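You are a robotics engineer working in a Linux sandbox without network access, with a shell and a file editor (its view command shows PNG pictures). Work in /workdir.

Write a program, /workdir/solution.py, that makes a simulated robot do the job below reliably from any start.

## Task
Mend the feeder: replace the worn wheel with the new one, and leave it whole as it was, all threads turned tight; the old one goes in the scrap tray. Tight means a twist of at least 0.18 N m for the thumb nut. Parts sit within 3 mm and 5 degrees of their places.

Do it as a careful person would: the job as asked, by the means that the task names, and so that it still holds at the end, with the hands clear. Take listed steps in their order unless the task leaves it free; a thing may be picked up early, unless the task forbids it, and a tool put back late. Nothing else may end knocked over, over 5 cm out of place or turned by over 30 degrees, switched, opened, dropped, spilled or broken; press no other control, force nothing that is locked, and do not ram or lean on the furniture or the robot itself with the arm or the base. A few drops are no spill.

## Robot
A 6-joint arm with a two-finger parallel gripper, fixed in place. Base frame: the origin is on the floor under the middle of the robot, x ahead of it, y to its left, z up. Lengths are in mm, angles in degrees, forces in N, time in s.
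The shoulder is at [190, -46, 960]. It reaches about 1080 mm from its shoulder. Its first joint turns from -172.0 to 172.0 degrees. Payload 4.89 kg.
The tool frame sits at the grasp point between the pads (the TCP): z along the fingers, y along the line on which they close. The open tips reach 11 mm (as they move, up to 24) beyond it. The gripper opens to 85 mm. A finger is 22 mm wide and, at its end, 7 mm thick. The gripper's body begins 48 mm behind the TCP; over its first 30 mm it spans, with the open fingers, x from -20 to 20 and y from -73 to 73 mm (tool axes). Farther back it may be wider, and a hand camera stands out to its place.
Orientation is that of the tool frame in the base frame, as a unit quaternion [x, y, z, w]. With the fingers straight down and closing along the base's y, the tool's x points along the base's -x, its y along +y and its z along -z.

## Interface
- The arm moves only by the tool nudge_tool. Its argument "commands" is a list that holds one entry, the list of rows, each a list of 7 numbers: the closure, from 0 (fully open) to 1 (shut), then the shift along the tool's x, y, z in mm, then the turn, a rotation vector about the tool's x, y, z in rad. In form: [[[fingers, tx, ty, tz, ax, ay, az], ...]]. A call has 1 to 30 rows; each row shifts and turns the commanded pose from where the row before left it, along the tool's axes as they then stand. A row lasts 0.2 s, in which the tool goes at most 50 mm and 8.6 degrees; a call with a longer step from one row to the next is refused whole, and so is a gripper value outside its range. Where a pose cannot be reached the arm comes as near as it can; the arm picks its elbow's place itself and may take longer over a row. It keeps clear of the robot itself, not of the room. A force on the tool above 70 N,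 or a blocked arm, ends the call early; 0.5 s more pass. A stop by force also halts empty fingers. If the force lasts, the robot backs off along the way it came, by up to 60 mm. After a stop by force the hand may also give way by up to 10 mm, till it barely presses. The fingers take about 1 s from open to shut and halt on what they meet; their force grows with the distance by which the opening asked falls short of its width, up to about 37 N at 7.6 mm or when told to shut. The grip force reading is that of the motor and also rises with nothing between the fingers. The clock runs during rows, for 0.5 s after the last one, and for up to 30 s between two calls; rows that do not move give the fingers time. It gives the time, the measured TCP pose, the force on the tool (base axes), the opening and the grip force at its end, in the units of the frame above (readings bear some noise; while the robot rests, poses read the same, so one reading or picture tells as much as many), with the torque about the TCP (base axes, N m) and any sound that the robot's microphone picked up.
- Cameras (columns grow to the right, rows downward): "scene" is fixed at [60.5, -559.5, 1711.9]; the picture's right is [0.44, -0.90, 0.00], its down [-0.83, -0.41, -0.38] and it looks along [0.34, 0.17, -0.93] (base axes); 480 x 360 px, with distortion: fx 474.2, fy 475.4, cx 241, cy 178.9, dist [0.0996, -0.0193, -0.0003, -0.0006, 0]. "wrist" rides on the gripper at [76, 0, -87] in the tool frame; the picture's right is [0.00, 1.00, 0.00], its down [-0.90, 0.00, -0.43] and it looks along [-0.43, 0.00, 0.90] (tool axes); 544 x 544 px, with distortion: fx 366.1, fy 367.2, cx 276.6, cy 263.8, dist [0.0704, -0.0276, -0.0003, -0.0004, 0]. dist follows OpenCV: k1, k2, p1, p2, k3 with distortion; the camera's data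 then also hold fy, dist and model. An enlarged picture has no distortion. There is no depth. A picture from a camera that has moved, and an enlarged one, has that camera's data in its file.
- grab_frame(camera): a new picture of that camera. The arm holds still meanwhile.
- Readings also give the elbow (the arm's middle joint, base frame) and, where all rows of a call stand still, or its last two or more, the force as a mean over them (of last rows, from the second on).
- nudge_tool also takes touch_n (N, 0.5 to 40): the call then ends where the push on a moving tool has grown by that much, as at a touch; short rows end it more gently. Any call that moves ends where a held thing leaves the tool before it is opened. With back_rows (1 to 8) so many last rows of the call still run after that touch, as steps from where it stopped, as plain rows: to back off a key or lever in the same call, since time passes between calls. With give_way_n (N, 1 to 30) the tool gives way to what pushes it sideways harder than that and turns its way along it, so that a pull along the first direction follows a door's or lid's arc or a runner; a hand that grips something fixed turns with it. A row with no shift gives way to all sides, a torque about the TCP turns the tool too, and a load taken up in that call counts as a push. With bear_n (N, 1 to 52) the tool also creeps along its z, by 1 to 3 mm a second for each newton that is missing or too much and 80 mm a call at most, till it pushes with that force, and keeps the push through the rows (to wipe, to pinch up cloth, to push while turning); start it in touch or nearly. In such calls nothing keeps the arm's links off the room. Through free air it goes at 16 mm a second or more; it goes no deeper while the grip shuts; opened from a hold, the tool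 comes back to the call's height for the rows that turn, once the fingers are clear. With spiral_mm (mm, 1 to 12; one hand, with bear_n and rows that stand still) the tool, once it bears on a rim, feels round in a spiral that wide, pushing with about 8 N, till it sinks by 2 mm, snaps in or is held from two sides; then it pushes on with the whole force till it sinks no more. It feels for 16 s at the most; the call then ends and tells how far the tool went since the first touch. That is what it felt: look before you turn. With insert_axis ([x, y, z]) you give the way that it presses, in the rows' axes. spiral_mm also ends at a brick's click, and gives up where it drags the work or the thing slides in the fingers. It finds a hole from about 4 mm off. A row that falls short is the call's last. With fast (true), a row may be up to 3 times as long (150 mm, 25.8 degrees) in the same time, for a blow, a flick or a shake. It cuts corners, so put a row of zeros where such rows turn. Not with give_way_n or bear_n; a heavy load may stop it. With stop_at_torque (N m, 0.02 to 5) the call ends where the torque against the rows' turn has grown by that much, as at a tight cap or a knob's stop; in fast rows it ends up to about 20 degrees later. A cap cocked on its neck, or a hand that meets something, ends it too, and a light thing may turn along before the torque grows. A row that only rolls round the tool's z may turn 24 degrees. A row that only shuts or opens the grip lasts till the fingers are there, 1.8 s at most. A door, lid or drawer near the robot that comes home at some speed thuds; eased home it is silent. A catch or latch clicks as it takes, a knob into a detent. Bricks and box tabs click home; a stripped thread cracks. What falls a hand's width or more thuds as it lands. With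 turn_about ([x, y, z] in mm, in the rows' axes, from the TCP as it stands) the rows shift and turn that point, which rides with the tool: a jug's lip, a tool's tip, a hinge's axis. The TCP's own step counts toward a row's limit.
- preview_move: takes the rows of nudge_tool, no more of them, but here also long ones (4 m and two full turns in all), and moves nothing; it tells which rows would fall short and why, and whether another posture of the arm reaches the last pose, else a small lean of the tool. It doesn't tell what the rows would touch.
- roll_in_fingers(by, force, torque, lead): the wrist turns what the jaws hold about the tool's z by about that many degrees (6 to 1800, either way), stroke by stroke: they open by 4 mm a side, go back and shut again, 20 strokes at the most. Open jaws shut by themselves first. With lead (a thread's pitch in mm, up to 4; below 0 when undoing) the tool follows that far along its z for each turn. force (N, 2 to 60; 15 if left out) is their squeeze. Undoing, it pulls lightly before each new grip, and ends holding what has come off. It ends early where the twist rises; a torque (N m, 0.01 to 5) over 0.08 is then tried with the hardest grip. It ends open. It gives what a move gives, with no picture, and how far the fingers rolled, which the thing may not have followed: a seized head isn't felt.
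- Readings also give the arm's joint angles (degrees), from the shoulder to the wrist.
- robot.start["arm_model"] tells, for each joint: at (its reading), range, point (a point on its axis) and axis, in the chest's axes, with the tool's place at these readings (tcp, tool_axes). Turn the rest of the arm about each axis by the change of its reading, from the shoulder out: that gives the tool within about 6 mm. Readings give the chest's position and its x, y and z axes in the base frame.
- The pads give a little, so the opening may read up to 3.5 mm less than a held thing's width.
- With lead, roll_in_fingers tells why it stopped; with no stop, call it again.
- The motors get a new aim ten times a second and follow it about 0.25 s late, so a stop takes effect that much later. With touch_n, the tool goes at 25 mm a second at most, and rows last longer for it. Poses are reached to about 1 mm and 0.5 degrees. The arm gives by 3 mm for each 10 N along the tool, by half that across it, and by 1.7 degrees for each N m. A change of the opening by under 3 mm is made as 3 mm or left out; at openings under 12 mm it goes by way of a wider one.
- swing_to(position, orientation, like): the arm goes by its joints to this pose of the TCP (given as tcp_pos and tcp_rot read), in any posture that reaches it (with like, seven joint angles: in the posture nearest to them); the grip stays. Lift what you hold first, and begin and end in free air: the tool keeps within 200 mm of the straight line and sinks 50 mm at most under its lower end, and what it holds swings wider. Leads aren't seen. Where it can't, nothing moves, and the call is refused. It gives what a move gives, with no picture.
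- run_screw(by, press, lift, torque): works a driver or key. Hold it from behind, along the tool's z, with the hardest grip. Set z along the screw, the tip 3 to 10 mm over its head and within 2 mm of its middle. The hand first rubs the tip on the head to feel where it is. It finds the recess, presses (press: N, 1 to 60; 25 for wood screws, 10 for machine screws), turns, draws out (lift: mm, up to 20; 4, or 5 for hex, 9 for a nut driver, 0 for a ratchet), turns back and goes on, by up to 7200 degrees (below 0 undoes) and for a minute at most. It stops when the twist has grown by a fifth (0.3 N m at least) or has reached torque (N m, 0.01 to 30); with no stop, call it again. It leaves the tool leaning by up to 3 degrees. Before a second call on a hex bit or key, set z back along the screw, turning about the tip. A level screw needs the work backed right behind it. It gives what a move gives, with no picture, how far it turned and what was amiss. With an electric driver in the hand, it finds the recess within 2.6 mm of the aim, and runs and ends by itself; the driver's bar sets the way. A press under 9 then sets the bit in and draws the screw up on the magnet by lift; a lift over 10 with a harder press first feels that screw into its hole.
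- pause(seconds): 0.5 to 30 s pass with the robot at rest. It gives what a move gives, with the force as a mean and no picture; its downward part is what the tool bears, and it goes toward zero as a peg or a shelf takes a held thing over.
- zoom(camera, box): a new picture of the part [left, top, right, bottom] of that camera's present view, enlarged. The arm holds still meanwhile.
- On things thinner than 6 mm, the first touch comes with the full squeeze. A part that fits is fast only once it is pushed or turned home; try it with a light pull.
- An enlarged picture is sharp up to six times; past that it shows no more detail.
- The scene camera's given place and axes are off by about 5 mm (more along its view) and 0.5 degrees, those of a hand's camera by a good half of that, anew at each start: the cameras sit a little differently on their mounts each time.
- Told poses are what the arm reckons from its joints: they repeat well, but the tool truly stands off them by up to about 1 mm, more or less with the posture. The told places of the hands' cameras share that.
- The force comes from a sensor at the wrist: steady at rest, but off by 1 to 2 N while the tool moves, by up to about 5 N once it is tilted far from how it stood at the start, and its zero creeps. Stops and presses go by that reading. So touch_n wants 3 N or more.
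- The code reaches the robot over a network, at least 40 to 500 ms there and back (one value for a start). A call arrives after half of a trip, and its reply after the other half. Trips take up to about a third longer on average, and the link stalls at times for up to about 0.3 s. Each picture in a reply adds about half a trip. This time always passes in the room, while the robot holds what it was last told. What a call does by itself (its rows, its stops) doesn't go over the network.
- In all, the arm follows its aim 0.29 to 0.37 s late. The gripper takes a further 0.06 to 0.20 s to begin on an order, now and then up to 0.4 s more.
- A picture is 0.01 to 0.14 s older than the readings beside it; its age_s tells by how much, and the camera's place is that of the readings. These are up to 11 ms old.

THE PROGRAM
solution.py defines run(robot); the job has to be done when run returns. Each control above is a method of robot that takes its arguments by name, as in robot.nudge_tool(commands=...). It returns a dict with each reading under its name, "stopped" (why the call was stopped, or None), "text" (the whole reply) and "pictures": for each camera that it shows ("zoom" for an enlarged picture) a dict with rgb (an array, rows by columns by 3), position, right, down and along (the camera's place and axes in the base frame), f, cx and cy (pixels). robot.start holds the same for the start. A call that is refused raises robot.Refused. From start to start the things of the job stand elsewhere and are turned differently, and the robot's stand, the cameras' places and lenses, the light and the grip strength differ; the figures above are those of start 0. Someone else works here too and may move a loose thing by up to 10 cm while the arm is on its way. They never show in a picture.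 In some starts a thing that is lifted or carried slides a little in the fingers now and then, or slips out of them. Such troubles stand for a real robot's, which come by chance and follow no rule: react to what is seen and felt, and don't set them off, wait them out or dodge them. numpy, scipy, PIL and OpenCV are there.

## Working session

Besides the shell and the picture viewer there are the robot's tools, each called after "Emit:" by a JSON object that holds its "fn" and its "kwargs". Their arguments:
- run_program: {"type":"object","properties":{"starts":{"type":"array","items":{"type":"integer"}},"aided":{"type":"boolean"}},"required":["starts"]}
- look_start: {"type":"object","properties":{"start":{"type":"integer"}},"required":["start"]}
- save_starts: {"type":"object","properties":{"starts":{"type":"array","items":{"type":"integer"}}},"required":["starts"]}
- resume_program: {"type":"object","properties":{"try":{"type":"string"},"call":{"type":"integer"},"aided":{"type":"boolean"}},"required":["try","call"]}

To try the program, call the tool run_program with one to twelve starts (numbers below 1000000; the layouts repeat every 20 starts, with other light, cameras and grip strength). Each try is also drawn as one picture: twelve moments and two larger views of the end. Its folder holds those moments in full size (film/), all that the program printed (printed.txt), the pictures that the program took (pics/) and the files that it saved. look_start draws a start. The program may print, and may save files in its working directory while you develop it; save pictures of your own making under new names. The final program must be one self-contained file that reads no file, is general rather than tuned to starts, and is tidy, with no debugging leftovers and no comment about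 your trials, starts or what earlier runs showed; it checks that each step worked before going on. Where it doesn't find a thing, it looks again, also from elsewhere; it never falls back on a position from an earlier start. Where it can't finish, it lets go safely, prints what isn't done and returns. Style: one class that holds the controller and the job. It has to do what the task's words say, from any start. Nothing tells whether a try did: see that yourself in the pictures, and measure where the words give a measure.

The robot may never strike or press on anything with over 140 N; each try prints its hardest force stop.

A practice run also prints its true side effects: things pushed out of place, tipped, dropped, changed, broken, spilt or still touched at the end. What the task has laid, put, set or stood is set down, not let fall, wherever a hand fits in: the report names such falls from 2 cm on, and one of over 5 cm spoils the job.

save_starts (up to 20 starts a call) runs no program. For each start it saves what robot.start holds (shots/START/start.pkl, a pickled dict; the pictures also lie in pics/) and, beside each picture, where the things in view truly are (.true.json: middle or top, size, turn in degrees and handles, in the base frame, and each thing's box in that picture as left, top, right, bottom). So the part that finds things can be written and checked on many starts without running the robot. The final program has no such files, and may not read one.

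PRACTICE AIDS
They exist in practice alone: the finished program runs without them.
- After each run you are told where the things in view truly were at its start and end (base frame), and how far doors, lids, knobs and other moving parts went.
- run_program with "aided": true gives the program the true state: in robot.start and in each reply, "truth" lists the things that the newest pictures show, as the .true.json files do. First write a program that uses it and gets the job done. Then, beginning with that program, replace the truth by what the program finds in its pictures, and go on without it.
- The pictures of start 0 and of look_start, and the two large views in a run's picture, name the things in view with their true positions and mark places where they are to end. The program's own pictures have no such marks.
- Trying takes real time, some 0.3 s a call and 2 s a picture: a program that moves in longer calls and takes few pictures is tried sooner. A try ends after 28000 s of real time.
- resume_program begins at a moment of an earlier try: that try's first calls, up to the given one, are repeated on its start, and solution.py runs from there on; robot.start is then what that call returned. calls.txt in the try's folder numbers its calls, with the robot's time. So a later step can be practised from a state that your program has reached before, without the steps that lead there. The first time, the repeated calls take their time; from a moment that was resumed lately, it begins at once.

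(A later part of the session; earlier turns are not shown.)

Emit:
{"fn": "run_program", "kwargs": {"starts": [1,2,4,7,8,10,11,12,13,14,18,19], "aided": true}}

```text
start 1: the program crashed; ended at 1 s after 2 calls; force stops 0; side effects: none; picture: runs/011_start1/film.png
truly, at the start (base frame, mm): new wheel middle [633.0, 299.0, 748.0], turned -77.0 degrees; feeder cover middle [580.0, 355.0, 835.0], turned 0.0 degrees; thumb nut middle [538.0, 355.0, 846.0], turned 0.0 degrees; thumb nut middle [622.0, 355.0, 846.0], turned 0.0 degrees; worn wheel middle [580.0, 355.0, 809.0], turned 0.0 degrees; scrap tray top [498.0, 220.0, 744.0], turned -11.0 degrees; blue plug middle [55.0, 295.0, 746.0], turned -90.0 degrees; yellow plug middle [123.0, 233.0, 747.0], turned -90.0 degrees; feeder leaflet middle [501.0, 656.0, 873.0], turned -10.0 degrees; insulating tape middle [220.0, 745.0, 749.0], turned 180.0 degrees
truly, at the end (base frame, mm): new wheel middle [633.0, 299.0, 748.0], turned -77.0 degrees; feeder cover middle [580.0, 355.0, 835.0], turned 0.0 degrees; thumb nut middle [538.0, 355.0, 846.0], turned 0.0 degrees; thumb nut middle [622.0, 355.0, 846.0], turned 0.0 degrees; worn wheel middle [580.0, 355.0, 809.0], turned 0.0 degrees; scrap tray top [498.0, 220.0, 744.0], turned -11.0 degrees; blue plug middle [55.0, 295.0, 746.0], turned -90.0 degrees; yellow plug middle [123.0, 233.0, 747.0], turned -90.0 degrees; feeder leaflet middle [501.0, 656.0, 873.0], turned -10.0 degrees
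Traceback (most recent call last):
  File "solution.py", line 581, in run
    j.locate_feeder(); print('coarse', j.feeder)
    ~~~~~~~~~~~~~~~^^
  File "solution.py", line 496, in locate_feeder
    if any(self.try_feeder(guess) for guess in self.feeder_guesses(self.look("scene"))[:3]):
                                                                   ~~~~~~~~~^^^^^^^^^
  File "solution.py", line 217, in look
    self.now = self.robot.grab_frame(camera=camera)
               ~~~~~~~~~~~~~~~~~~~~~^^^^^^^^^^^^^^^
  File "solution.py", line 573, in f
    s.log.write(f"{s.n} t{l['time_s']} {name[:5]} {tag} p{l['tcp_pos']} j7={l['joint angles'][6]} F{l['force']} Mz{l['moment'][2]} o{l['opening']}/{l['finger_force']:.0f} {o or ''} {(l['stopped'] or '')[:60]} {extra or ''}\n"); s.log.flush()
                          ~^^^^^^^^^^
KeyError: 'time_s'

start 2: the program crashed; ended at 1 s after 2 calls; force stops 0; side effects: none; picture: runs/011_start2/film.png
truly, at the start (base frame, mm): new wheel middle [529.0, -624.0, 748.0], turned 140.0 degrees; spacer bush middle [405.0, -580.0, 824.0], turned -90.0 degrees; feeder cover middle [405.0, -580.0, 835.0], turned -90.0 degrees; thumb nut middle [405.0, -538.0, 846.0], turned -90.0 degrees; thumb nut middle [405.0, -622.0, 846.0], turned -90.0 degrees; worn wheel middle [405.0, -580.0, 809.0], turned -90.0 degrees; scrap tray top [407.0, -372.0, 744.0], turned -120.0 degrees
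truly, at the end (base frame, mm): new wheel middle [529.0, -624.0, 748.0], turned 140.0 degrees; spacer bush middle [405.0, -580.0, 824.0], turned -90.0 degrees; feeder cover middle [405.0, -580.0, 835.0], turned -90.0 degrees; thumb nut middle [405.0, -538.0, 846.0], turned -90.0 degrees; thumb nut middle [405.0, -622.0, 846.0], turned -90.0 degrees; worn wheel middle [405.0, -580.0, 809.0], turned -90.0 degrees; scrap tray top [407.0, -372.0, 744.0], turned -120.0 degrees
Traceback (most recent call last):
  File "solution.py", line 581, in run
    j.locate_feeder(); print('coarse', j.feeder)
    ~~~~~~~~~~~~~~~^^
  File "solution.py", line 496, in locate_feeder
    if any(self.try_feeder(guess) for guess in self.feeder_guesses(self.look("scene"))[:3]):
                                                                   ~~~~~~~~~^^^^^^^^^
  File "solution.py", line 217, in look
    self.now = self.robot.grab_frame(camera=camera)
               ~~~~~~~~~~~~~~~~~~~~~^^^^^^^^^^^^^^^
  File "solution.py", line 573, in f
    s.log.write(f"{s.n} t{l['time_s']} {name[:5]} {tag} p{l['tcp_pos']} j7={l['joint angles'][6]} F{l['force']} Mz{l['moment'][2]} o{l['opening']}/{l['finger_force']:.0f} {o or ''} {(l['stopped'] or '')[:60]} {extra or ''}\n"); s.log.flush()
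                          ~^^^^^^^^^^
KeyError: 'time_s'

start 4: the program crashed; ended at 1 s after 2 calls; force stops 0; side effects: none; picture: runs/011_start4/film.png
truly, at the start (base frame, mm): new wheel middle [594.0, 436.0, 748.0], turned -38.0 degrees; feeder cover middle [630.0, 355.0, 835.0], turned 0.0 degrees; thumb nut middle [588.0, 355.0, 846.0], turned 0.0 degrees; thumb nut middle [672.0, 355.0, 846.0], turned 0.0 degrees; worn wheel middle [630.0, 355.0, 809.0], turned 0.0 degrees; scrap tray top [460.0, 310.0, 744.0], turned 134.0 degrees; scrap tray middle [460.0, 310.0, 752.0], turned 134.0 degrees; yellow plug middle [173.0, 233.0, 747.0], turned -90.0 degrees
truly, at the end (base frame, mm): new wheel middle [594.0, 436.0, 748.0], turned -38.0 degrees; feeder cover middle [630.0, 355.0, 835.0], turned 0.0 degrees; thumb nut middle [588.0, 355.0, 846.0], turned 0.0 degrees; thumb nut middle [672.0, 355.0, 846.0], turned 0.0 degrees; worn wheel middle [630.0, 355.0, 809.0], turned 0.0 degrees; scrap tray top [460.0, 310.0, 744.0], turned 134.0 degrees; scrap tray middle [460.0, 310.0, 752.0], turned 134.0 degrees; yellow plug middle [173.0, 233.0, 747.0], turned -90.0 degrees
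Traceback (most recent call last):
  File "solution.py", line 581, in run
    j.locate_feeder(); print('coarse', j.feeder)
    ~~~~~~~~~~~~~~~^^
  File "solution.py", line 496, in locate_feeder
    if any(self.try_feeder(guess) for guess in self.feeder_guesses(self.look("scene"))[:3]):
                                                                   ~~~~~~~~~^^^^^^^^^
  File "solution.py", line 217, in look
    self.now = self.robot.grab_frame(camera=camera)
               ~~~~~~~~~~~~~~~~~~~~~^^^^^^^^^^^^^^^
  File "solution.py", line 573, in f
    s.log.write(f"{s.n} t{l['time_s']} {name[:5]} {tag} p{l['tcp_pos']} j7={l['joint angles'][6]} F{l['force']} Mz{l['moment'][2]} o{l['opening']}/{l['finger_force']:.0f} {o or ''} {(l['stopped'] or '')[:60]} {extra or ''}\n"); s.log.flush()
                          ~^^^^^^^^^^
KeyError: 'time_s'

start 7: the program crashed; ended at 2 s after 2 calls; force stops 0; side effects: none; picture: runs/011_start7/film.png
truly, at the start (base frame, mm): new wheel middle [542.0, -765.0, 748.0], turned -54.0 degrees; feeder cover middle [455.0, -730.0, 835.0], turned -90.0 degrees; thumb nut middle [455.0, -688.0, 846.0], turned -90.0 degrees; thumb nut middle [455.0, -772.0, 846.0], turned -90.0 degrees; scrap tray top [412.0, -539.0, 744.0], turned -108.0 degrees
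truly, at the end (base frame, mm): new wheel middle [542.0, -765.0, 748.0], turned -54.0 degrees; feeder cover middle [455.0, -730.0, 835.0], turned -90.0 degrees; thumb nut middle [455.0, -688.0, 846.0], turned -90.0 degrees; thumb nut middle [455.0, -772.0, 846.0], turned -90.0 degrees; worn wheel middle [455.0, -730.0, 809.0], turned -90.0 degrees; scrap tray top [412.0, -539.0, 744.0], turned -108.0 degrees
Traceback (most recent call last):
  File "solution.py", line 581, in run
    j.locate_feeder(); print('coarse', j.feeder)
    ~~~~~~~~~~~~~~~^^
  File "solution.py", line 496, in locate_feeder
    if any(self.try_feeder(guess) for guess in self.feeder_guesses(self.look("scene"))[:3]):
                                                                   ~~~~~~~~~^^^^^^^^^
  File "solution.py", line 217, in look
    self.now = self.robot.grab_frame(camera=camera)
               ~~~~~~~~~~~~~~~~~~~~~^^^^^^^^^^^^^^^
  File "solution.py", line 573, in f
    s.log.write(f"{s.n} t{l['time_s']} {name[:5]} {tag} p{l['tcp_pos']} j7={l['joint angles'][6]} F{l['force']} Mz{l['moment'][2]} o{l['opening']}/{l['finger_force']:.0f} {o or ''} {(l['stopped'] or '')[:60]} {extra or ''}\n"); s.log.flush()
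                          ~^^^^^^^^^^
KeyError: 'time_s'

start 8: the program crashed; ended at 1 s after 2 calls; force stops 0; side effects: none; picture: runs/011_start8/film.png
truly, at the start (base frame, mm): new wheel middle [504.0, -861.0, 748.0], turned 145.0 degrees; feeder cover middle [405.0, -680.0, 835.0], turned -90.0 degrees; thumb nut middle [405.0, -638.0, 846.0], turned -90.0 degrees; thumb nut middle [405.0, -722.0, 846.0], turned -90.0 degrees; scrap tray top [484.0, -584.0, 744.0], turned 104.0 degrees; wiring chart middle [734.0, 50.0, 873.0], turned -90.0 degrees; insulating tape middle [795.0, -320.0, 749.0], turned 90.0 degrees
truly, at the end (base frame, mm): new wheel middle [504.0, -861.0, 748.0], turned 145.0 degrees; feeder cover middle [405.0, -680.0, 835.0], turned -90.0 degrees; thumb nut middle [405.0, -638.0, 846.0], turned -90.0 degrees; thumb nut middle [405.0, -722.0, 846.0], turned -90.0 degrees; scrap tray top [484.0, -584.0, 744.0], turned 104.0 degrees; wiring chart middle [734.0, 50.0, 873.0], turned -90.0 degrees; insulating tape middle [795.0, -320.0, 749.0], turned 90.0 degrees
Traceback (most recent call last):
  File "solution.py", line 581, in run
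    j.locate_feeder(); print('coarse', j.feeder)
    ~~~~~~~~~~~~~~~^^
  File "solution.py", line 496, in locate_feeder
    if any(self.try_feeder(guess) for guess in self.feeder_guesses(self.look("scene"))[:3]):
                                                                   ~~~~~~~~~^^^^^^^^^
  File "solution.py", line 217, in look
    self.now = self.robot.grab_frame(camera=camera)
               ~~~~~~~~~~~~~~~~~~~~~^^^^^^^^^^^^^^^
  File "solution.py", line 573, in f
    s.log.write(f"{s.n} t{l['time_s']} {name[:5]} {tag} p{l['tcp_pos']} j7={l['joint angles'][6]} F{l['force']} Mz{l['moment'][2]} o{l['opening']}/{l['finger_force']:.0f} {o or ''} {(l['stopped'] or '')[:60]} {extra or ''}\n"); s.log.flush()
                          ~^^^^^^^^^^
KeyError: 'time_s'

start 10: the program crashed; ended at 2 s after 2 calls; force stops 0; side effects: none; picture: runs/011_start10/film.png
truly, at the start (base frame, mm): new wheel middle [515.0, -849.0, 748.0], turned -38.0 degrees; feeder cover middle [505.0, -580.0, 835.0], turned -90.0 degrees; thumb nut middle [505.0, -538.0, 846.0], turned -90.0 degrees; thumb nut middle [505.0, -622.0, 846.0], turned -90.0 degrees; scrap tray top [381.0, -599.0, 744.0], turned 19.0 degrees; scrap tray middle [381.0, -599.0, 752.0], turned 19.0 degrees; yellow plug middle [383.0, -123.0, 747.0], turned -180.0 degrees
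truly, at the end (base frame, mm): new wheel middle [515.0, -849.0, 748.0], turned -38.0 degrees; feeder cover middle [505.0, -580.0, 835.0], turned -90.0 degrees; thumb nut middle [505.0, -538.0, 846.0], turned -90.0 degrees; thumb nut middle [505.0, -622.0, 846.0], turned -90.0 degrees; worn wheel middle [505.0, -580.0, 809.0], turned -90.0 degrees; scrap tray top [381.0, -599.0, 744.0], turned 19.0 degrees; scrap tray middle [381.0, -599.0, 752.0], turned 19.0 degrees; yellow plug middle [383.0, -123.0, 747.0], turned -180.0 degrees
Traceback (most recent call last):
  File "solution.py", line 581, in run
    j.locate_feeder(); print('coarse', j.feeder)
    ~~~~~~~~~~~~~~~^^
  File "solution.py", line 496, in locate_feeder
    if any(self.try_feeder(guess) for guess in self.feeder_guesses(self.look("scene"))[:3]):
                                                                   ~~~~~~~~~^^^^^^^^^
  File "solution.py", line 217, in look
    self.now = self.robot.grab_frame(camera=camera)
               ~~~~~~~~~~~~~~~~~~~~~^^^^^^^^^^^^^^^
  File "solution.py", line 573, in f
    s.log.write(f"{s.n} t{l['time_s']} {name[:5]} {tag} p{l['tcp_pos']} j7={l['joint angles'][6]} F{l['force']} Mz{l['moment'][2]} o{l['opening']}/{l['finger_force']:.0f} {o or ''} {(l['stopped'] or '')[:60]} {extra or ''}\n"); s.log.flush()
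                          ~^^^^^^^^^^
KeyError: 'time_s'

start 11: the program crashed; ended at 2 s after 2 calls; force stops 0; side effects: none; picture: runs/011_start11/film.png
truly, at the start (base frame, mm): new wheel middle [585.0, -579.0, 748.0], turned 169.0 degrees; feeder cover middle [505.0, -580.0, 835.0], turned -90.0 degrees; thumb nut middle [505.0, -538.0, 846.0], turned -90.0 degrees; thumb nut middle [505.0, -622.0, 846.0], turned -90.0 degrees; scrap tray top [453.0, -434.0, 744.0], turned -171.0 degrees; blue plug middle [445.0, -55.0, 746.0], turned 180.0 degrees; yellow plug middle [383.0, -123.0, 747.0], turned 180.0 degrees; wiring chart middle [834.0, 150.0, 873.0], turned -90.0 degrees
truly, at the end (base frame, mm): new wheel middle [585.0, -579.0, 748.0], turned 169.0 degrees; feeder cover middle [505.0, -580.0, 835.0], turned -90.0 degrees; thumb nut middle [505.0, -538.0, 846.0], turned -90.0 degrees; thumb nut middle [505.0, -622.0, 846.0], turned -90.0 degrees; scrap tray top [453.0, -434.0, 744.0], turned -171.0 degrees; blue plug middle [445.0, -55.0, 746.0], turned 180.0 degrees; yellow plug middle [383.0, -123.0, 747.0], turned 180.0 degrees; wiring chart middle [834.0, 150.0, 873.0], turned -90.0 degrees
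Traceback (most recent call last):
  File "solution.py", line 581, in run
    j.locate_feeder(); print('coarse', j.feeder)
    ~~~~~~~~~~~~~~~^^
  File "solution.py", line 496, in locate_feeder
    if any(self.try_feeder(guess) for guess in self.feeder_guesses(self.look("scene"))[:3]):
                                                                   ~~~~~~~~~^^^^^^^^^
  File "solution.py", line 217, in look
    self.now = self.robot.grab_frame(camera=camera)
               ~~~~~~~~~~~~~~~~~~~~~^^^^^^^^^^^^^^^
  File "solution.py", line 573, in f
    s.log.write(f"{s.n} t{l['time_s']} {name[:5]} {tag} p{l['tcp_pos']} j7={l['joint angles'][6]} F{l['force']} Mz{l['moment'][2]} o{l['opening']}/{l['finger_force']:.0f} {o or ''} {(l['stopped'] or '')[:60]} {extra or ''}\n"); s.log.flush()
                          ~^^^^^^^^^^
KeyError: 'time_s'

start 12: the program crashed; ended at 1 s after 2 calls; force stops 0; side effects: none; picture: runs/011_start12/film.png
truly, at the start (base frame, mm): new wheel middle [849.0, 425.0, 748.0], turned 139.0 degrees; feeder cover middle [730.0, 355.0, 835.0], turned 0.0 degrees; thumb nut middle [688.0, 355.0, 846.0], turned 0.0 degrees; thumb nut middle [772.0, 355.0, 846.0], turned 0.0 degrees; worn wheel middle [730.0, 355.0, 809.0], turned 0.0 degrees; scrap tray top [520.0, 307.0, 744.0], turned -10.0 degrees
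truly, at the end (base frame, mm): new wheel middle [849.0, 425.0, 748.0], turned 139.0 degrees; feeder cover middle [730.0, 355.0, 835.0], turned 0.0 degrees; thumb nut middle [688.0, 355.0, 846.0], turned 0.0 degrees; thumb nut middle [772.0, 355.0, 846.0], turned 0.0 degrees; worn wheel middle [730.0, 355.0, 809.0], turned 0.0 degrees; scrap tray top [520.0, 307.0, 744.0], turned -10.0 degrees
Traceback (most recent call last):
  File "solution.py", line 581, in run
    j.locate_feeder(); print('coarse', j.feeder)
    ~~~~~~~~~~~~~~~^^
  File "solution.py", line 496, in locate_feeder
    if any(self.try_feeder(guess) for guess in self.feeder_guesses(self.look("scene"))[:3]):
                                                                   ~~~~~~~~~^^^^^^^^^
  File "solution.py", line 217, in look
    self.now = self.robot.grab_frame(camera=camera)
               ~~~~~~~~~~~~~~~~~~~~~^^^^^^^^^^^^^^^
  File "solution.py", line 573, in f
    s.log.write(f"{s.n} t{l['time_s']} {name[:5]} {tag} p{l['tcp_pos']} j7={l['joint angles'][6]} F{l['force']} Mz{l['moment'][2]} o{l['opening']}/{l['finger_force']:.0f} {o or ''} {(l['stopped'] or '')[:60]} {extra or ''}\n"); s.log.flush()
                          ~^^^^^^^^^^
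KeyError: 'time_s'

start 13: the program crashed; ended at 2 s after 2 calls; force stops 0; side effects: none; picture: runs/011_start13/film.png
truly, at the start (base frame, mm): new wheel middle [371.0, -488.0, 748.0], turned -65.0 degrees; feeder cover middle [455.0, -580.0, 835.0], turned -90.0 degrees; thumb nut middle [455.0, -538.0, 846.0], turned -90.0 degrees; thumb nut middle [455.0, -622.0, 846.0], turned -90.0 degrees; scrap tray top [463.0, -389.0, 744.0], turned -82.0 degrees; yellow plug middle [333.0, -123.0, 747.0], turned -180.0 degrees; blue plug middle [395.0, -54.0, 746.0], turned -180.0 degrees; scrap tray middle [463.0, -389.0, 752.0], turned -82.0 degrees
truly, at the end (base frame, mm): new wheel middle [371.0, -488.0, 748.0], turned -65.0 degrees; feeder cover middle [455.0, -580.0, 835.0], turned -90.0 degrees; thumb nut middle [455.0, -538.0, 846.0], turned -90.0 degrees; thumb nut middle [455.0, -622.0, 846.0], turned -90.0 degrees; scrap tray top [463.0, -389.0, 744.0], turned -82.0 degrees; yellow plug middle [333.0, -123.0, 747.0], turned -180.0 degrees; blue plug middle [395.0, -54.0, 746.0], turned -180.0 degrees; scrap tray middle [463.0, -389.0, 752.0], turned -82.0 degrees
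Traceback (most recent call last):
  File "solution.py", line 581, in run
    j.locate_feeder(); print('coarse', j.feeder)
    ~~~~~~~~~~~~~~~^^
  File "solution.py", line 496, in locate_feeder
    if any(self.try_feeder(guess) for guess in self.feeder_guesses(self.look("scene"))[:3]):
                                                                   ~~~~~~~~~^^^^^^^^^
  File "solution.py", line 217, in look
    self.now = self.robot.grab_frame(camera=camera)
               ~~~~~~~~~~~~~~~~~~~~~^^^^^^^^^^^^^^^
  File "solution.py", line 573, in f
    s.log.write(f"{s.n} t{l['time_s']} {name[:5]} {tag} p{l['tcp_pos']} j7={l['joint angles'][6]} F{l['force']} Mz{l['moment'][2]} o{l['opening']}/{l['finger_force']:.0f} {o or ''} {(l['stopped'] or '')[:60]} {extra or ''}\n"); s.log.flush()
                          ~^^^^^^^^^^
KeyError: 'time_s'

start 14: the program crashed; ended at 1 s after 2 calls; force stops 0; side effects: none; picture: runs/011_start14/film.png
truly, at the start (base frame, mm): new wheel middle [358.0, -642.0, 748.0], turned 51.0 degrees; feeder cover middle [455.0, -630.0, 835.0], turned -90.0 degrees; thumb nut middle [455.0, -588.0, 846.0], turned -90.0 degrees; thumb nut middle [455.0, -672.0, 846.0], turned -90.0 degrees; worn wheel middle [455.0, -630.0, 809.0], turned -90.0 degrees; scrap tray top [432.0, -401.0, 744.0], turned -112.0 degrees
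truly, at the end (base frame, mm): new wheel middle [358.0, -642.0, 748.0], turned 51.0 degrees; feeder cover middle [455.0, -630.0, 835.0], turned -90.0 degrees; thumb nut middle [455.0, -588.0, 846.0], turned -90.0 degrees; thumb nut middle [455.0, -672.0, 846.0], turned -90.0 degrees; worn wheel middle [455.0, -630.0, 809.0], turned -90.0 degrees; scrap tray top [432.0, -401.0, 744.0], turned -112.0 degrees
Traceback (most recent call last):
  File "solution.py", line 581, in run
    j.locate_feeder(); print('coarse', j.feeder)
    ~~~~~~~~~~~~~~~^^
  File "solution.py", line 496, in locate_feeder
    if any(self.try_feeder(guess) for guess in self.feeder_guesses(self.look("scene"))[:3]):
                                                                   ~~~~~~~~~^^^^^^^^^
  File "solution.py", line 217, in look
    self.now = self.robot.grab_frame(camera=camera)
               ~~~~~~~~~~~~~~~~~~~~~^^^^^^^^^^^^^^^
  File "solution.py", line 573, in f
    s.log.write(f"{s.n} t{l['time_s']} {name[:5]} {tag} p{l['tcp_pos']} j7={l['joint angles'][6]} F{l['force']} Mz{l['moment'][2]} o{l['opening']}/{l['finger_force']:.0f} {o or ''} {(l['stopped'] or '')[:60]} {extra or ''}\n"); s.log.flush()
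                          ~^^^^^^^^^^
KeyError: 'time_s'

start 18: the program crashed; ended at 2 s after 2 calls; force stops 0; side effects: none; picture: runs/011_start18/film.png
truly, at the start (base frame, mm): new wheel middle [537.0, 475.0, 748.0], turned 137.0 degrees; feeder cover middle [580.0, 355.0, 835.0], turned 0.0 degrees; thumb nut middle [538.0, 355.0, 846.0], turned 0.0 degrees; thumb nut middle [622.0, 355.0, 846.0], turned 0.0 degrees; worn wheel middle [580.0, 355.0, 809.0], turned 0.0 degrees; scrap tray top [344.0, 307.0, 744.0], turned -28.0 degrees; insulating tape middle [220.0, 745.0, 749.0], turned 180.0 degrees; scrap tray middle [344.0, 307.0, 752.0], turned -28.0 degrees
truly, at the end (base frame, mm): new wheel middle [537.0, 475.0, 748.0], turned 137.0 degrees; feeder cover middle [580.0, 355.0, 835.0], turned 0.0 degrees; thumb nut middle [538.0, 355.0, 846.0], turned 0.0 degrees; thumb nut middle [622.0, 355.0, 846.0], turned 0.0 degrees; worn wheel middle [580.0, 355.0, 809.0], turned 0.0 degrees; scrap tray top [344.0, 307.0, 744.0], turned -28.0 degrees; insulating tape middle [220.0, 745.0, 749.0], turned 180.0 degrees; scrap tray middle [344.0, 307.0, 752.0], turned -28.0 degrees
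Traceback (most recent call last):
  File "solution.py", line 581, in run
    j.locate_feeder(); print('coarse', j.feeder)
    ~~~~~~~~~~~~~~~^^
  File "solution.py", line 496, in locate_feeder
    if any(self.try_feeder(guess) for guess in self.feeder_guesses(self.look("scene"))[:3]):
                                                                   ~~~~~~~~~^^^^^^^^^
  File "solution.py", line 217, in look
    self.now = self.robot.grab_frame(camera=camera)
               ~~~~~~~~~~~~~~~~~~~~~^^^^^^^^^^^^^^^
  File "solution.py", line 573, in f
    s.log.write(f"{s.n} t{l['time_s']} {name[:5]} {tag} p{l['tcp_pos']} j7={l['joint angles'][6]} F{l['force']} Mz{l['moment'][2]} o{l['opening']}/{l['finger_force']:.0f} {o or ''} {(l['stopped'] or '')[:60]} {extra or ''}\n"); s.log.flush()
                          ~^^^^^^^^^^
KeyError: 'time_s'

start 19: the program crashed; ended at 1 s after 2 calls; force stops 0; side effects: none; picture: runs/011_start19/film.png
truly, at the start (base frame, mm): new wheel middle [796.0, 182.0, 748.0], turned -42.0 degrees; feeder cover middle [580.0, 355.0, 835.0], turned 0.0 degrees; thumb nut middle [538.0, 355.0, 846.0], turned 0.0 degrees; thumb nut middle [622.0, 355.0, 846.0], turned 0.0 degrees; worn wheel middle [580.0, 355.0, 809.0], turned 0.0 degrees; scrap tray top [433.0, 455.0, 744.0], turned -100.0 degrees; scrap tray middle [433.0, 455.0, 752.0], turned -100.0 degrees
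truly, at the end (base frame, mm): new wheel middle [796.0, 182.0, 748.0], turned -42.0 degrees; feeder cover middle [580.0, 355.0, 835.0], turned 0.0 degrees; thumb nut middle [538.0, 355.0, 846.0], turned 0.0 degrees; thumb nut middle [622.0, 355.0, 846.0], turned 0.0 degrees; worn wheel middle [580.0, 355.0, 809.0], turned 0.0 degrees; scrap tray top [433.0, 455.0, 744.0], turned -100.0 degrees; scrap tray middle [433.0, 455.0, 752.0], turned -100.0 degrees
Traceback (most recent call last):
  File "solution.py", line 581, in run
    j.locate_feeder(); print('coarse', j.feeder)
    ~~~~~~~~~~~~~~~^^
  File "solution.py", line 496, in locate_feeder
    if any(self.try_feeder(guess) for guess in self.feeder_guesses(self.look("scene"))[:3]):
                                                                   ~~~~~~~~~^^^^^^^^^
  File "solution.py", line 217, in look
    self.now = self.robot.grab_frame(camera=camera)
               ~~~~~~~~~~~~~~~~~~~~~^^^^^^^^^^^^^^^
  File "solution.py", line 573, in f
    s.log.write(f"{s.n} t{l['time_s']} {name[:5]} {tag} p{l['tcp_pos']} j7={l['joint angles'][6]} F{l['force']} Mz{l['moment'][2]} o{l['opening']}/{l['finger_force']:.0f} {o or ''} {(l['stopped'] or '')[:60]} {extra or ''}\n"); s.log.flush()
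                          ~^^^^^^^^^^
KeyError: 'time_s'
```

```bash
cd /workdir; for d in $(ls -d runs/* | tail -12); do echo $d $(grep RES $d/printed.txt || tail -1 $d/printed.txt); done
```

```text
runs/011_start1 KeyError: 'time_s'
runs/011_start10 KeyError: 'time_s'
runs/011_start11 KeyError: 'time_s'
runs/011_start12 KeyError: 'time_s'
runs/011_start13 KeyError: 'time_s'
runs/011_start14 KeyError: 'time_s'
runs/011_start18 KeyError: 'time_s'
runs/011_start19 KeyError: 'time_s'
runs/011_start2 KeyError: 'time_s'
runs/011_start4 KeyError: 'time_s'
runs/011_start7 KeyError: 'time_s'
runs/011_start8 KeyError: 'time_s'
```

```bash
cd /workdir; cat build.sh; cat src/00_head.py; cat src/10_motion.py
```

```text
#!/bin/bash
# build.sh TAIL : development build;  build.sh : final build
cd /workdir
if [ -z "$1" ]; then cat src/*.py > solution.py; else cat src/*.py dev_tail.py "$1" > solution.py; fi
python3 -c "import ast;ast.parse(open('solution.py').read())"
"""Replace the worn drive wheel of the filament feeder and put the feeder together again.

Lengths are in mm, angles in degrees, forces in N and torques in N m. Places are in the robot's
base frame unless a comment says otherwise.
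"""
from types import SimpleNamespace as Record

import cv2
import numpy as np
from scipy import ndimage
from scipy.optimize import least_squares
from scipy.spatial.transform import Rotation

UP = np.array([0.0, 0.0, 1.0])

# The feeder. Heights count from the bench top, whose own height is measured by touch.
USUAL_BENCH_HEIGHT = 740.0
STUD_OFFSET = 42.0
STUD_TOP = 111.0
SHAFT_TOP = 102.0
THREAD_PITCH = 1.0
THREAD_LENGTH = 6.0
TIGHT = 0.18

# Each part: the width that the fingers take, its height, the bore's width, and the height of its
# underside in the feeder.
NUT = Record(name="thumb nut", width=26.0, height=15.0, bore=7.0, seat=99.0)
COVER = Record(name="cover", width=40.0, height=8.0, length=112.0, bore=9.0, stud_bore=7.5, seat=91.0)
BUSH = Record(name="spacer bush", width=18.0, height=13.0, bore=9.0, seat=77.0)
WORN_WHEEL = Record(name="worn wheel", width=24.0, height=16.0, bore=9.0, seat=61.0)
NEW_WHEEL = Record(name="new wheel", width=24.0, height=16.0, bore=9.0, seat=61.0)
TRAY = Record(name="scrap tray", length=110.0, width=90.0, height=25.0, floor=4.0)

# The hand.
FULL_OPENING = 85.0
TIP_REACH = 24.0
WRIST_RANGE = 165.0
SURVEY_HEIGHT = 340.0
CARRY_HEIGHT = 165.0


class FeederRepair:
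    """The controller of the arm and the job. A step that may be tried again raises
    InterruptedError; one that cannot be finished raises RuntimeError."""

    def __init__(self, robot):
        self.robot = robot
        self.now = robot.start
        self.aim = self.hand_turn()
        self.closure = 0.0
        self.mount_error = np.zeros(6)
        self.bench = USUAL_BENCH_HEIGHT
        self.feeder = None
        self.held = None
        self.last_seen = {}
        self.map = None

    # ------------------------------------------------------------------ the arm's geometry

    @staticmethod
    def heading(yaw):
        return np.array([np.cos(np.radians(yaw)), np.sin(np.radians(yaw)), 0.0])

    @staticmethod
    def spin(yaw):
        return Rotation.from_euler("z", yaw, degrees=True).as_matrix()

    @classmethod
    def attitude(cls, yaw, lean=0.0):
        """The tool's axes with the fingers down and the camera looking along yaw. A lean swings
        the finger tips away from the camera's side."""
        tipped = Rotation.from_euler("y", 180.0 - lean, degrees=True).as_matrix()
        return cls.spin(yaw) @ tipped

    def hand_place(self):
        return np.array(self.now["tcp_pos"], float)

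    def hand_turn(self):
        return Rotation.from_quat(self.now["tcp_rot"]).as_matrix()

    def hand_angles(self):
        """The commanded yaw, counted on through full turns as the wrist is wound, and lean."""
        joints = self.now["joint angles"]
        wound = joints[0] - joints[6]
        yaw = np.degrees(np.arctan2(-self.aim[0, 1], self.aim[1, 1]))
        lean = np.degrees(np.arctan2(self.aim[:, 2] @ self.heading(yaw), -self.aim[2, 2]))
        return wound + (yaw - wound + 180.0) % 360.0 - 180.0, lean

    def bearing(self, place):
        """The direction of a place from the arm's first joint."""
        pivot = self.robot.start["arm_model"]["point"][0]
        return np.degrees(np.arctan2(place[1] - pivot[1], place[0] - pivot[0]))

    def forward(self, joints):
        """The joints' points and axes, and the tool's place and axes, at these joint angles."""
        model = self.robot.start["arm_model"]
        turn = np.array(self.robot.start["chest axes"], float).T
        shift = np.array(self.robot.start["chest position"], float)
        changes = np.radians(joints - np.array(model["at"]))
        steps = Rotation.from_rotvec(np.array(model["axis"]) * changes[:, None]).as_matrix()
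        points, axes = [], []
        for point, axis, step in zip(np.array(model["point"]), np.array(model["axis"]), steps):
            points.append(shift + turn @ point)
            axes.append(turn @ axis)
            turn = turn @ step
            shift = points[-1] - turn @ point
        return np.array(points), np.array(axes), shift + turn @ model["tcp"], turn @ np.array(model["tool_axes"]).T

    def posture(self, place, yaw, lean=0.0):
        """The joint angles for a tool pose, or None where the arm does not reach it with ease."""
        wanted = self.attitude(yaw, lean)
        base = self.bearing(place) - 12.0
        joints = np.array([base, 25.0, 0.0, 85.0, 110.0, 90.0, base - yaw])
        for _ in range(25):
            points, axes, tcp, turn = self.forward(joints)
            miss = np.r_[place - tcp, 300.0 * Rotation.from_matrix(wanted @ turn.T).as_rotvec()]
            if np.linalg.norm(miss) < 1.0:
                limits = np.array(self.robot.start["arm_model"]["range"])
                inside = np.all((joints >= limits[:, 0]) & (joints <= limits[:, 1]))
                easy = 22.0 < joints[3] < 145.0 and 20.0 < joints[5] < 160.0 and abs(joints[6]) < WRIST_RANGE
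                return joints if inside and easy else None
            slopes = np.c_[np.cross(axes, tcp - points), 300.0 * axes].T
            change = np.degrees(slopes.T @ np.linalg.solve(slopes @ slopes.T + 100.0 * np.eye(6), miss))
            joints = joints + change * min(1.0, 25.0 / np.abs(change).max())
        return None

    def unwound(self, place, yaw):
        """The same yaw, by full turns as near as can be to the middle of the wrist's range."""
        middle = self.bearing(place) - 12.0
        return middle + (yaw - middle + 180.0) % 360.0 - 180.0

    # ------------------------------------------------------------------ moving

    def send(self, rows, **options):
        """Runs rows and keeps track of the commanded axes. Tells whether all rows ran."""
        rows = [[self.closure] + [float(value) for value in row] for row in rows]
        self.now = self.robot.nudge_tool(commands=[rows], **options)
        stopped = self.now["stopped"]
        if stopped or "bear_n" in options:
            self.aim = self.hand_turn()
        else:
            for row in rows:
                self.aim = self.aim @ Rotation.from_rotvec(row[4:]).as_matrix()
            drift = Rotation.from_matrix(self.aim.T @ self.hand_turn()).as_rotvec()
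            self.aim = self.aim @ Rotation.from_rotvec(0.25 * drift).as_matrix()
        if self.held and (self.now["opening"] < self.held.width - 6.0 or "left the tool" in str(stopped)):
            part, self.held = self.held, None
            self.last_seen[part.name] = self.hand_place()
            raise InterruptedError(f"the {part.name} slipped out of the fingers")
        if stopped and not options:
            raise InterruptedError(f"the arm was stopped: {stopped}")
        return not stopped

    def follow(self, poses, **options):
        """Goes through poses, one row each. Tells whether it got to the last."""
        place, turn, rows = self.hand_place(), self.aim, []
        for next_place, next_turn in poses:
            shift = np.round(turn.T @ (next_place - place), 1)
            twist = np.round(Rotation.from_matrix(turn.T @ next_turn).as_rotvec(), 3)
            place, turn = place + turn @ shift, turn @ Rotation.from_rotvec(twist).as_matrix()
            rows.append(np.r_[shift, twist])
        return all(self.send(rows[first:first + 30], **options) for first in range(0, len(rows), 30))

    def move(self, place, yaw=None, lean=None, step=35.0, **options):
        """Goes straight to a pose, by rows of at most step mm."""
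        start, angles = self.hand_place(), np.array(self.hand_angles())
        change = np.array([0.0 if yaw is None else yaw - angles[0], 0.0 if lean is None else lean - angles[1]])
        count = int(np.ceil(max(np.linalg.norm(place - start) / step, np.linalg.norm(change) / 7.5, 1.0)))
        shares = np.arange(1, count + 1) / count
        return self.follow([(start + s * (place - start), self.attitude(*(angles + s * change))) for s in shares],
                           **options)

    def move_to_height(self, height, step=25.0, **options):
        return self.move(np.r_[self.hand_place()[:2], height], step=step, **options)

    def travel(self, place, yaw, lean=0.0):
        """Rises clear of the feeder, crosses over and comes down to a pose."""
        here = self.hand_place()
        lowest = self.bench + CARRY_HEIGHT
        if here[2] < lowest - 3.0:
            self.move_to_height(lowest)
        self.move(np.r_[place[:2], max(place[2], lowest)], yaw, lean, step=25.0 if self.held else 40.0)
        if place[2] < lowest - 3.0:
            self.move(place, yaw, lean, step=25.0)

    def centre_on(self, target, offset=np.zeros(3)):
        """Trims the pose until a point that rides with the tool stands over the target."""
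        for _ in range(4):
            miss = (target - self.hand_place() - self.hand_turn() @ offset) * [1.0, 1.0, 0.0]
            if np.linalg.norm(miss) < 0.3:
                return
            self.move(self.hand_place() + miss)

    def open_to(self, width):
        self.held = None
        self.closure = float(np.clip(1.0 - width / FULL_OPENING, 0.0, 1.0))
        self.send([np.zeros(6)])

    def rest(self, rows=3):
        """Stands still for a moment and gives the mean force on the tool."""
        self.send([np.zeros(6)] * rows)
        return np.array(self.now.get("mean force", self.now["force"]))
```

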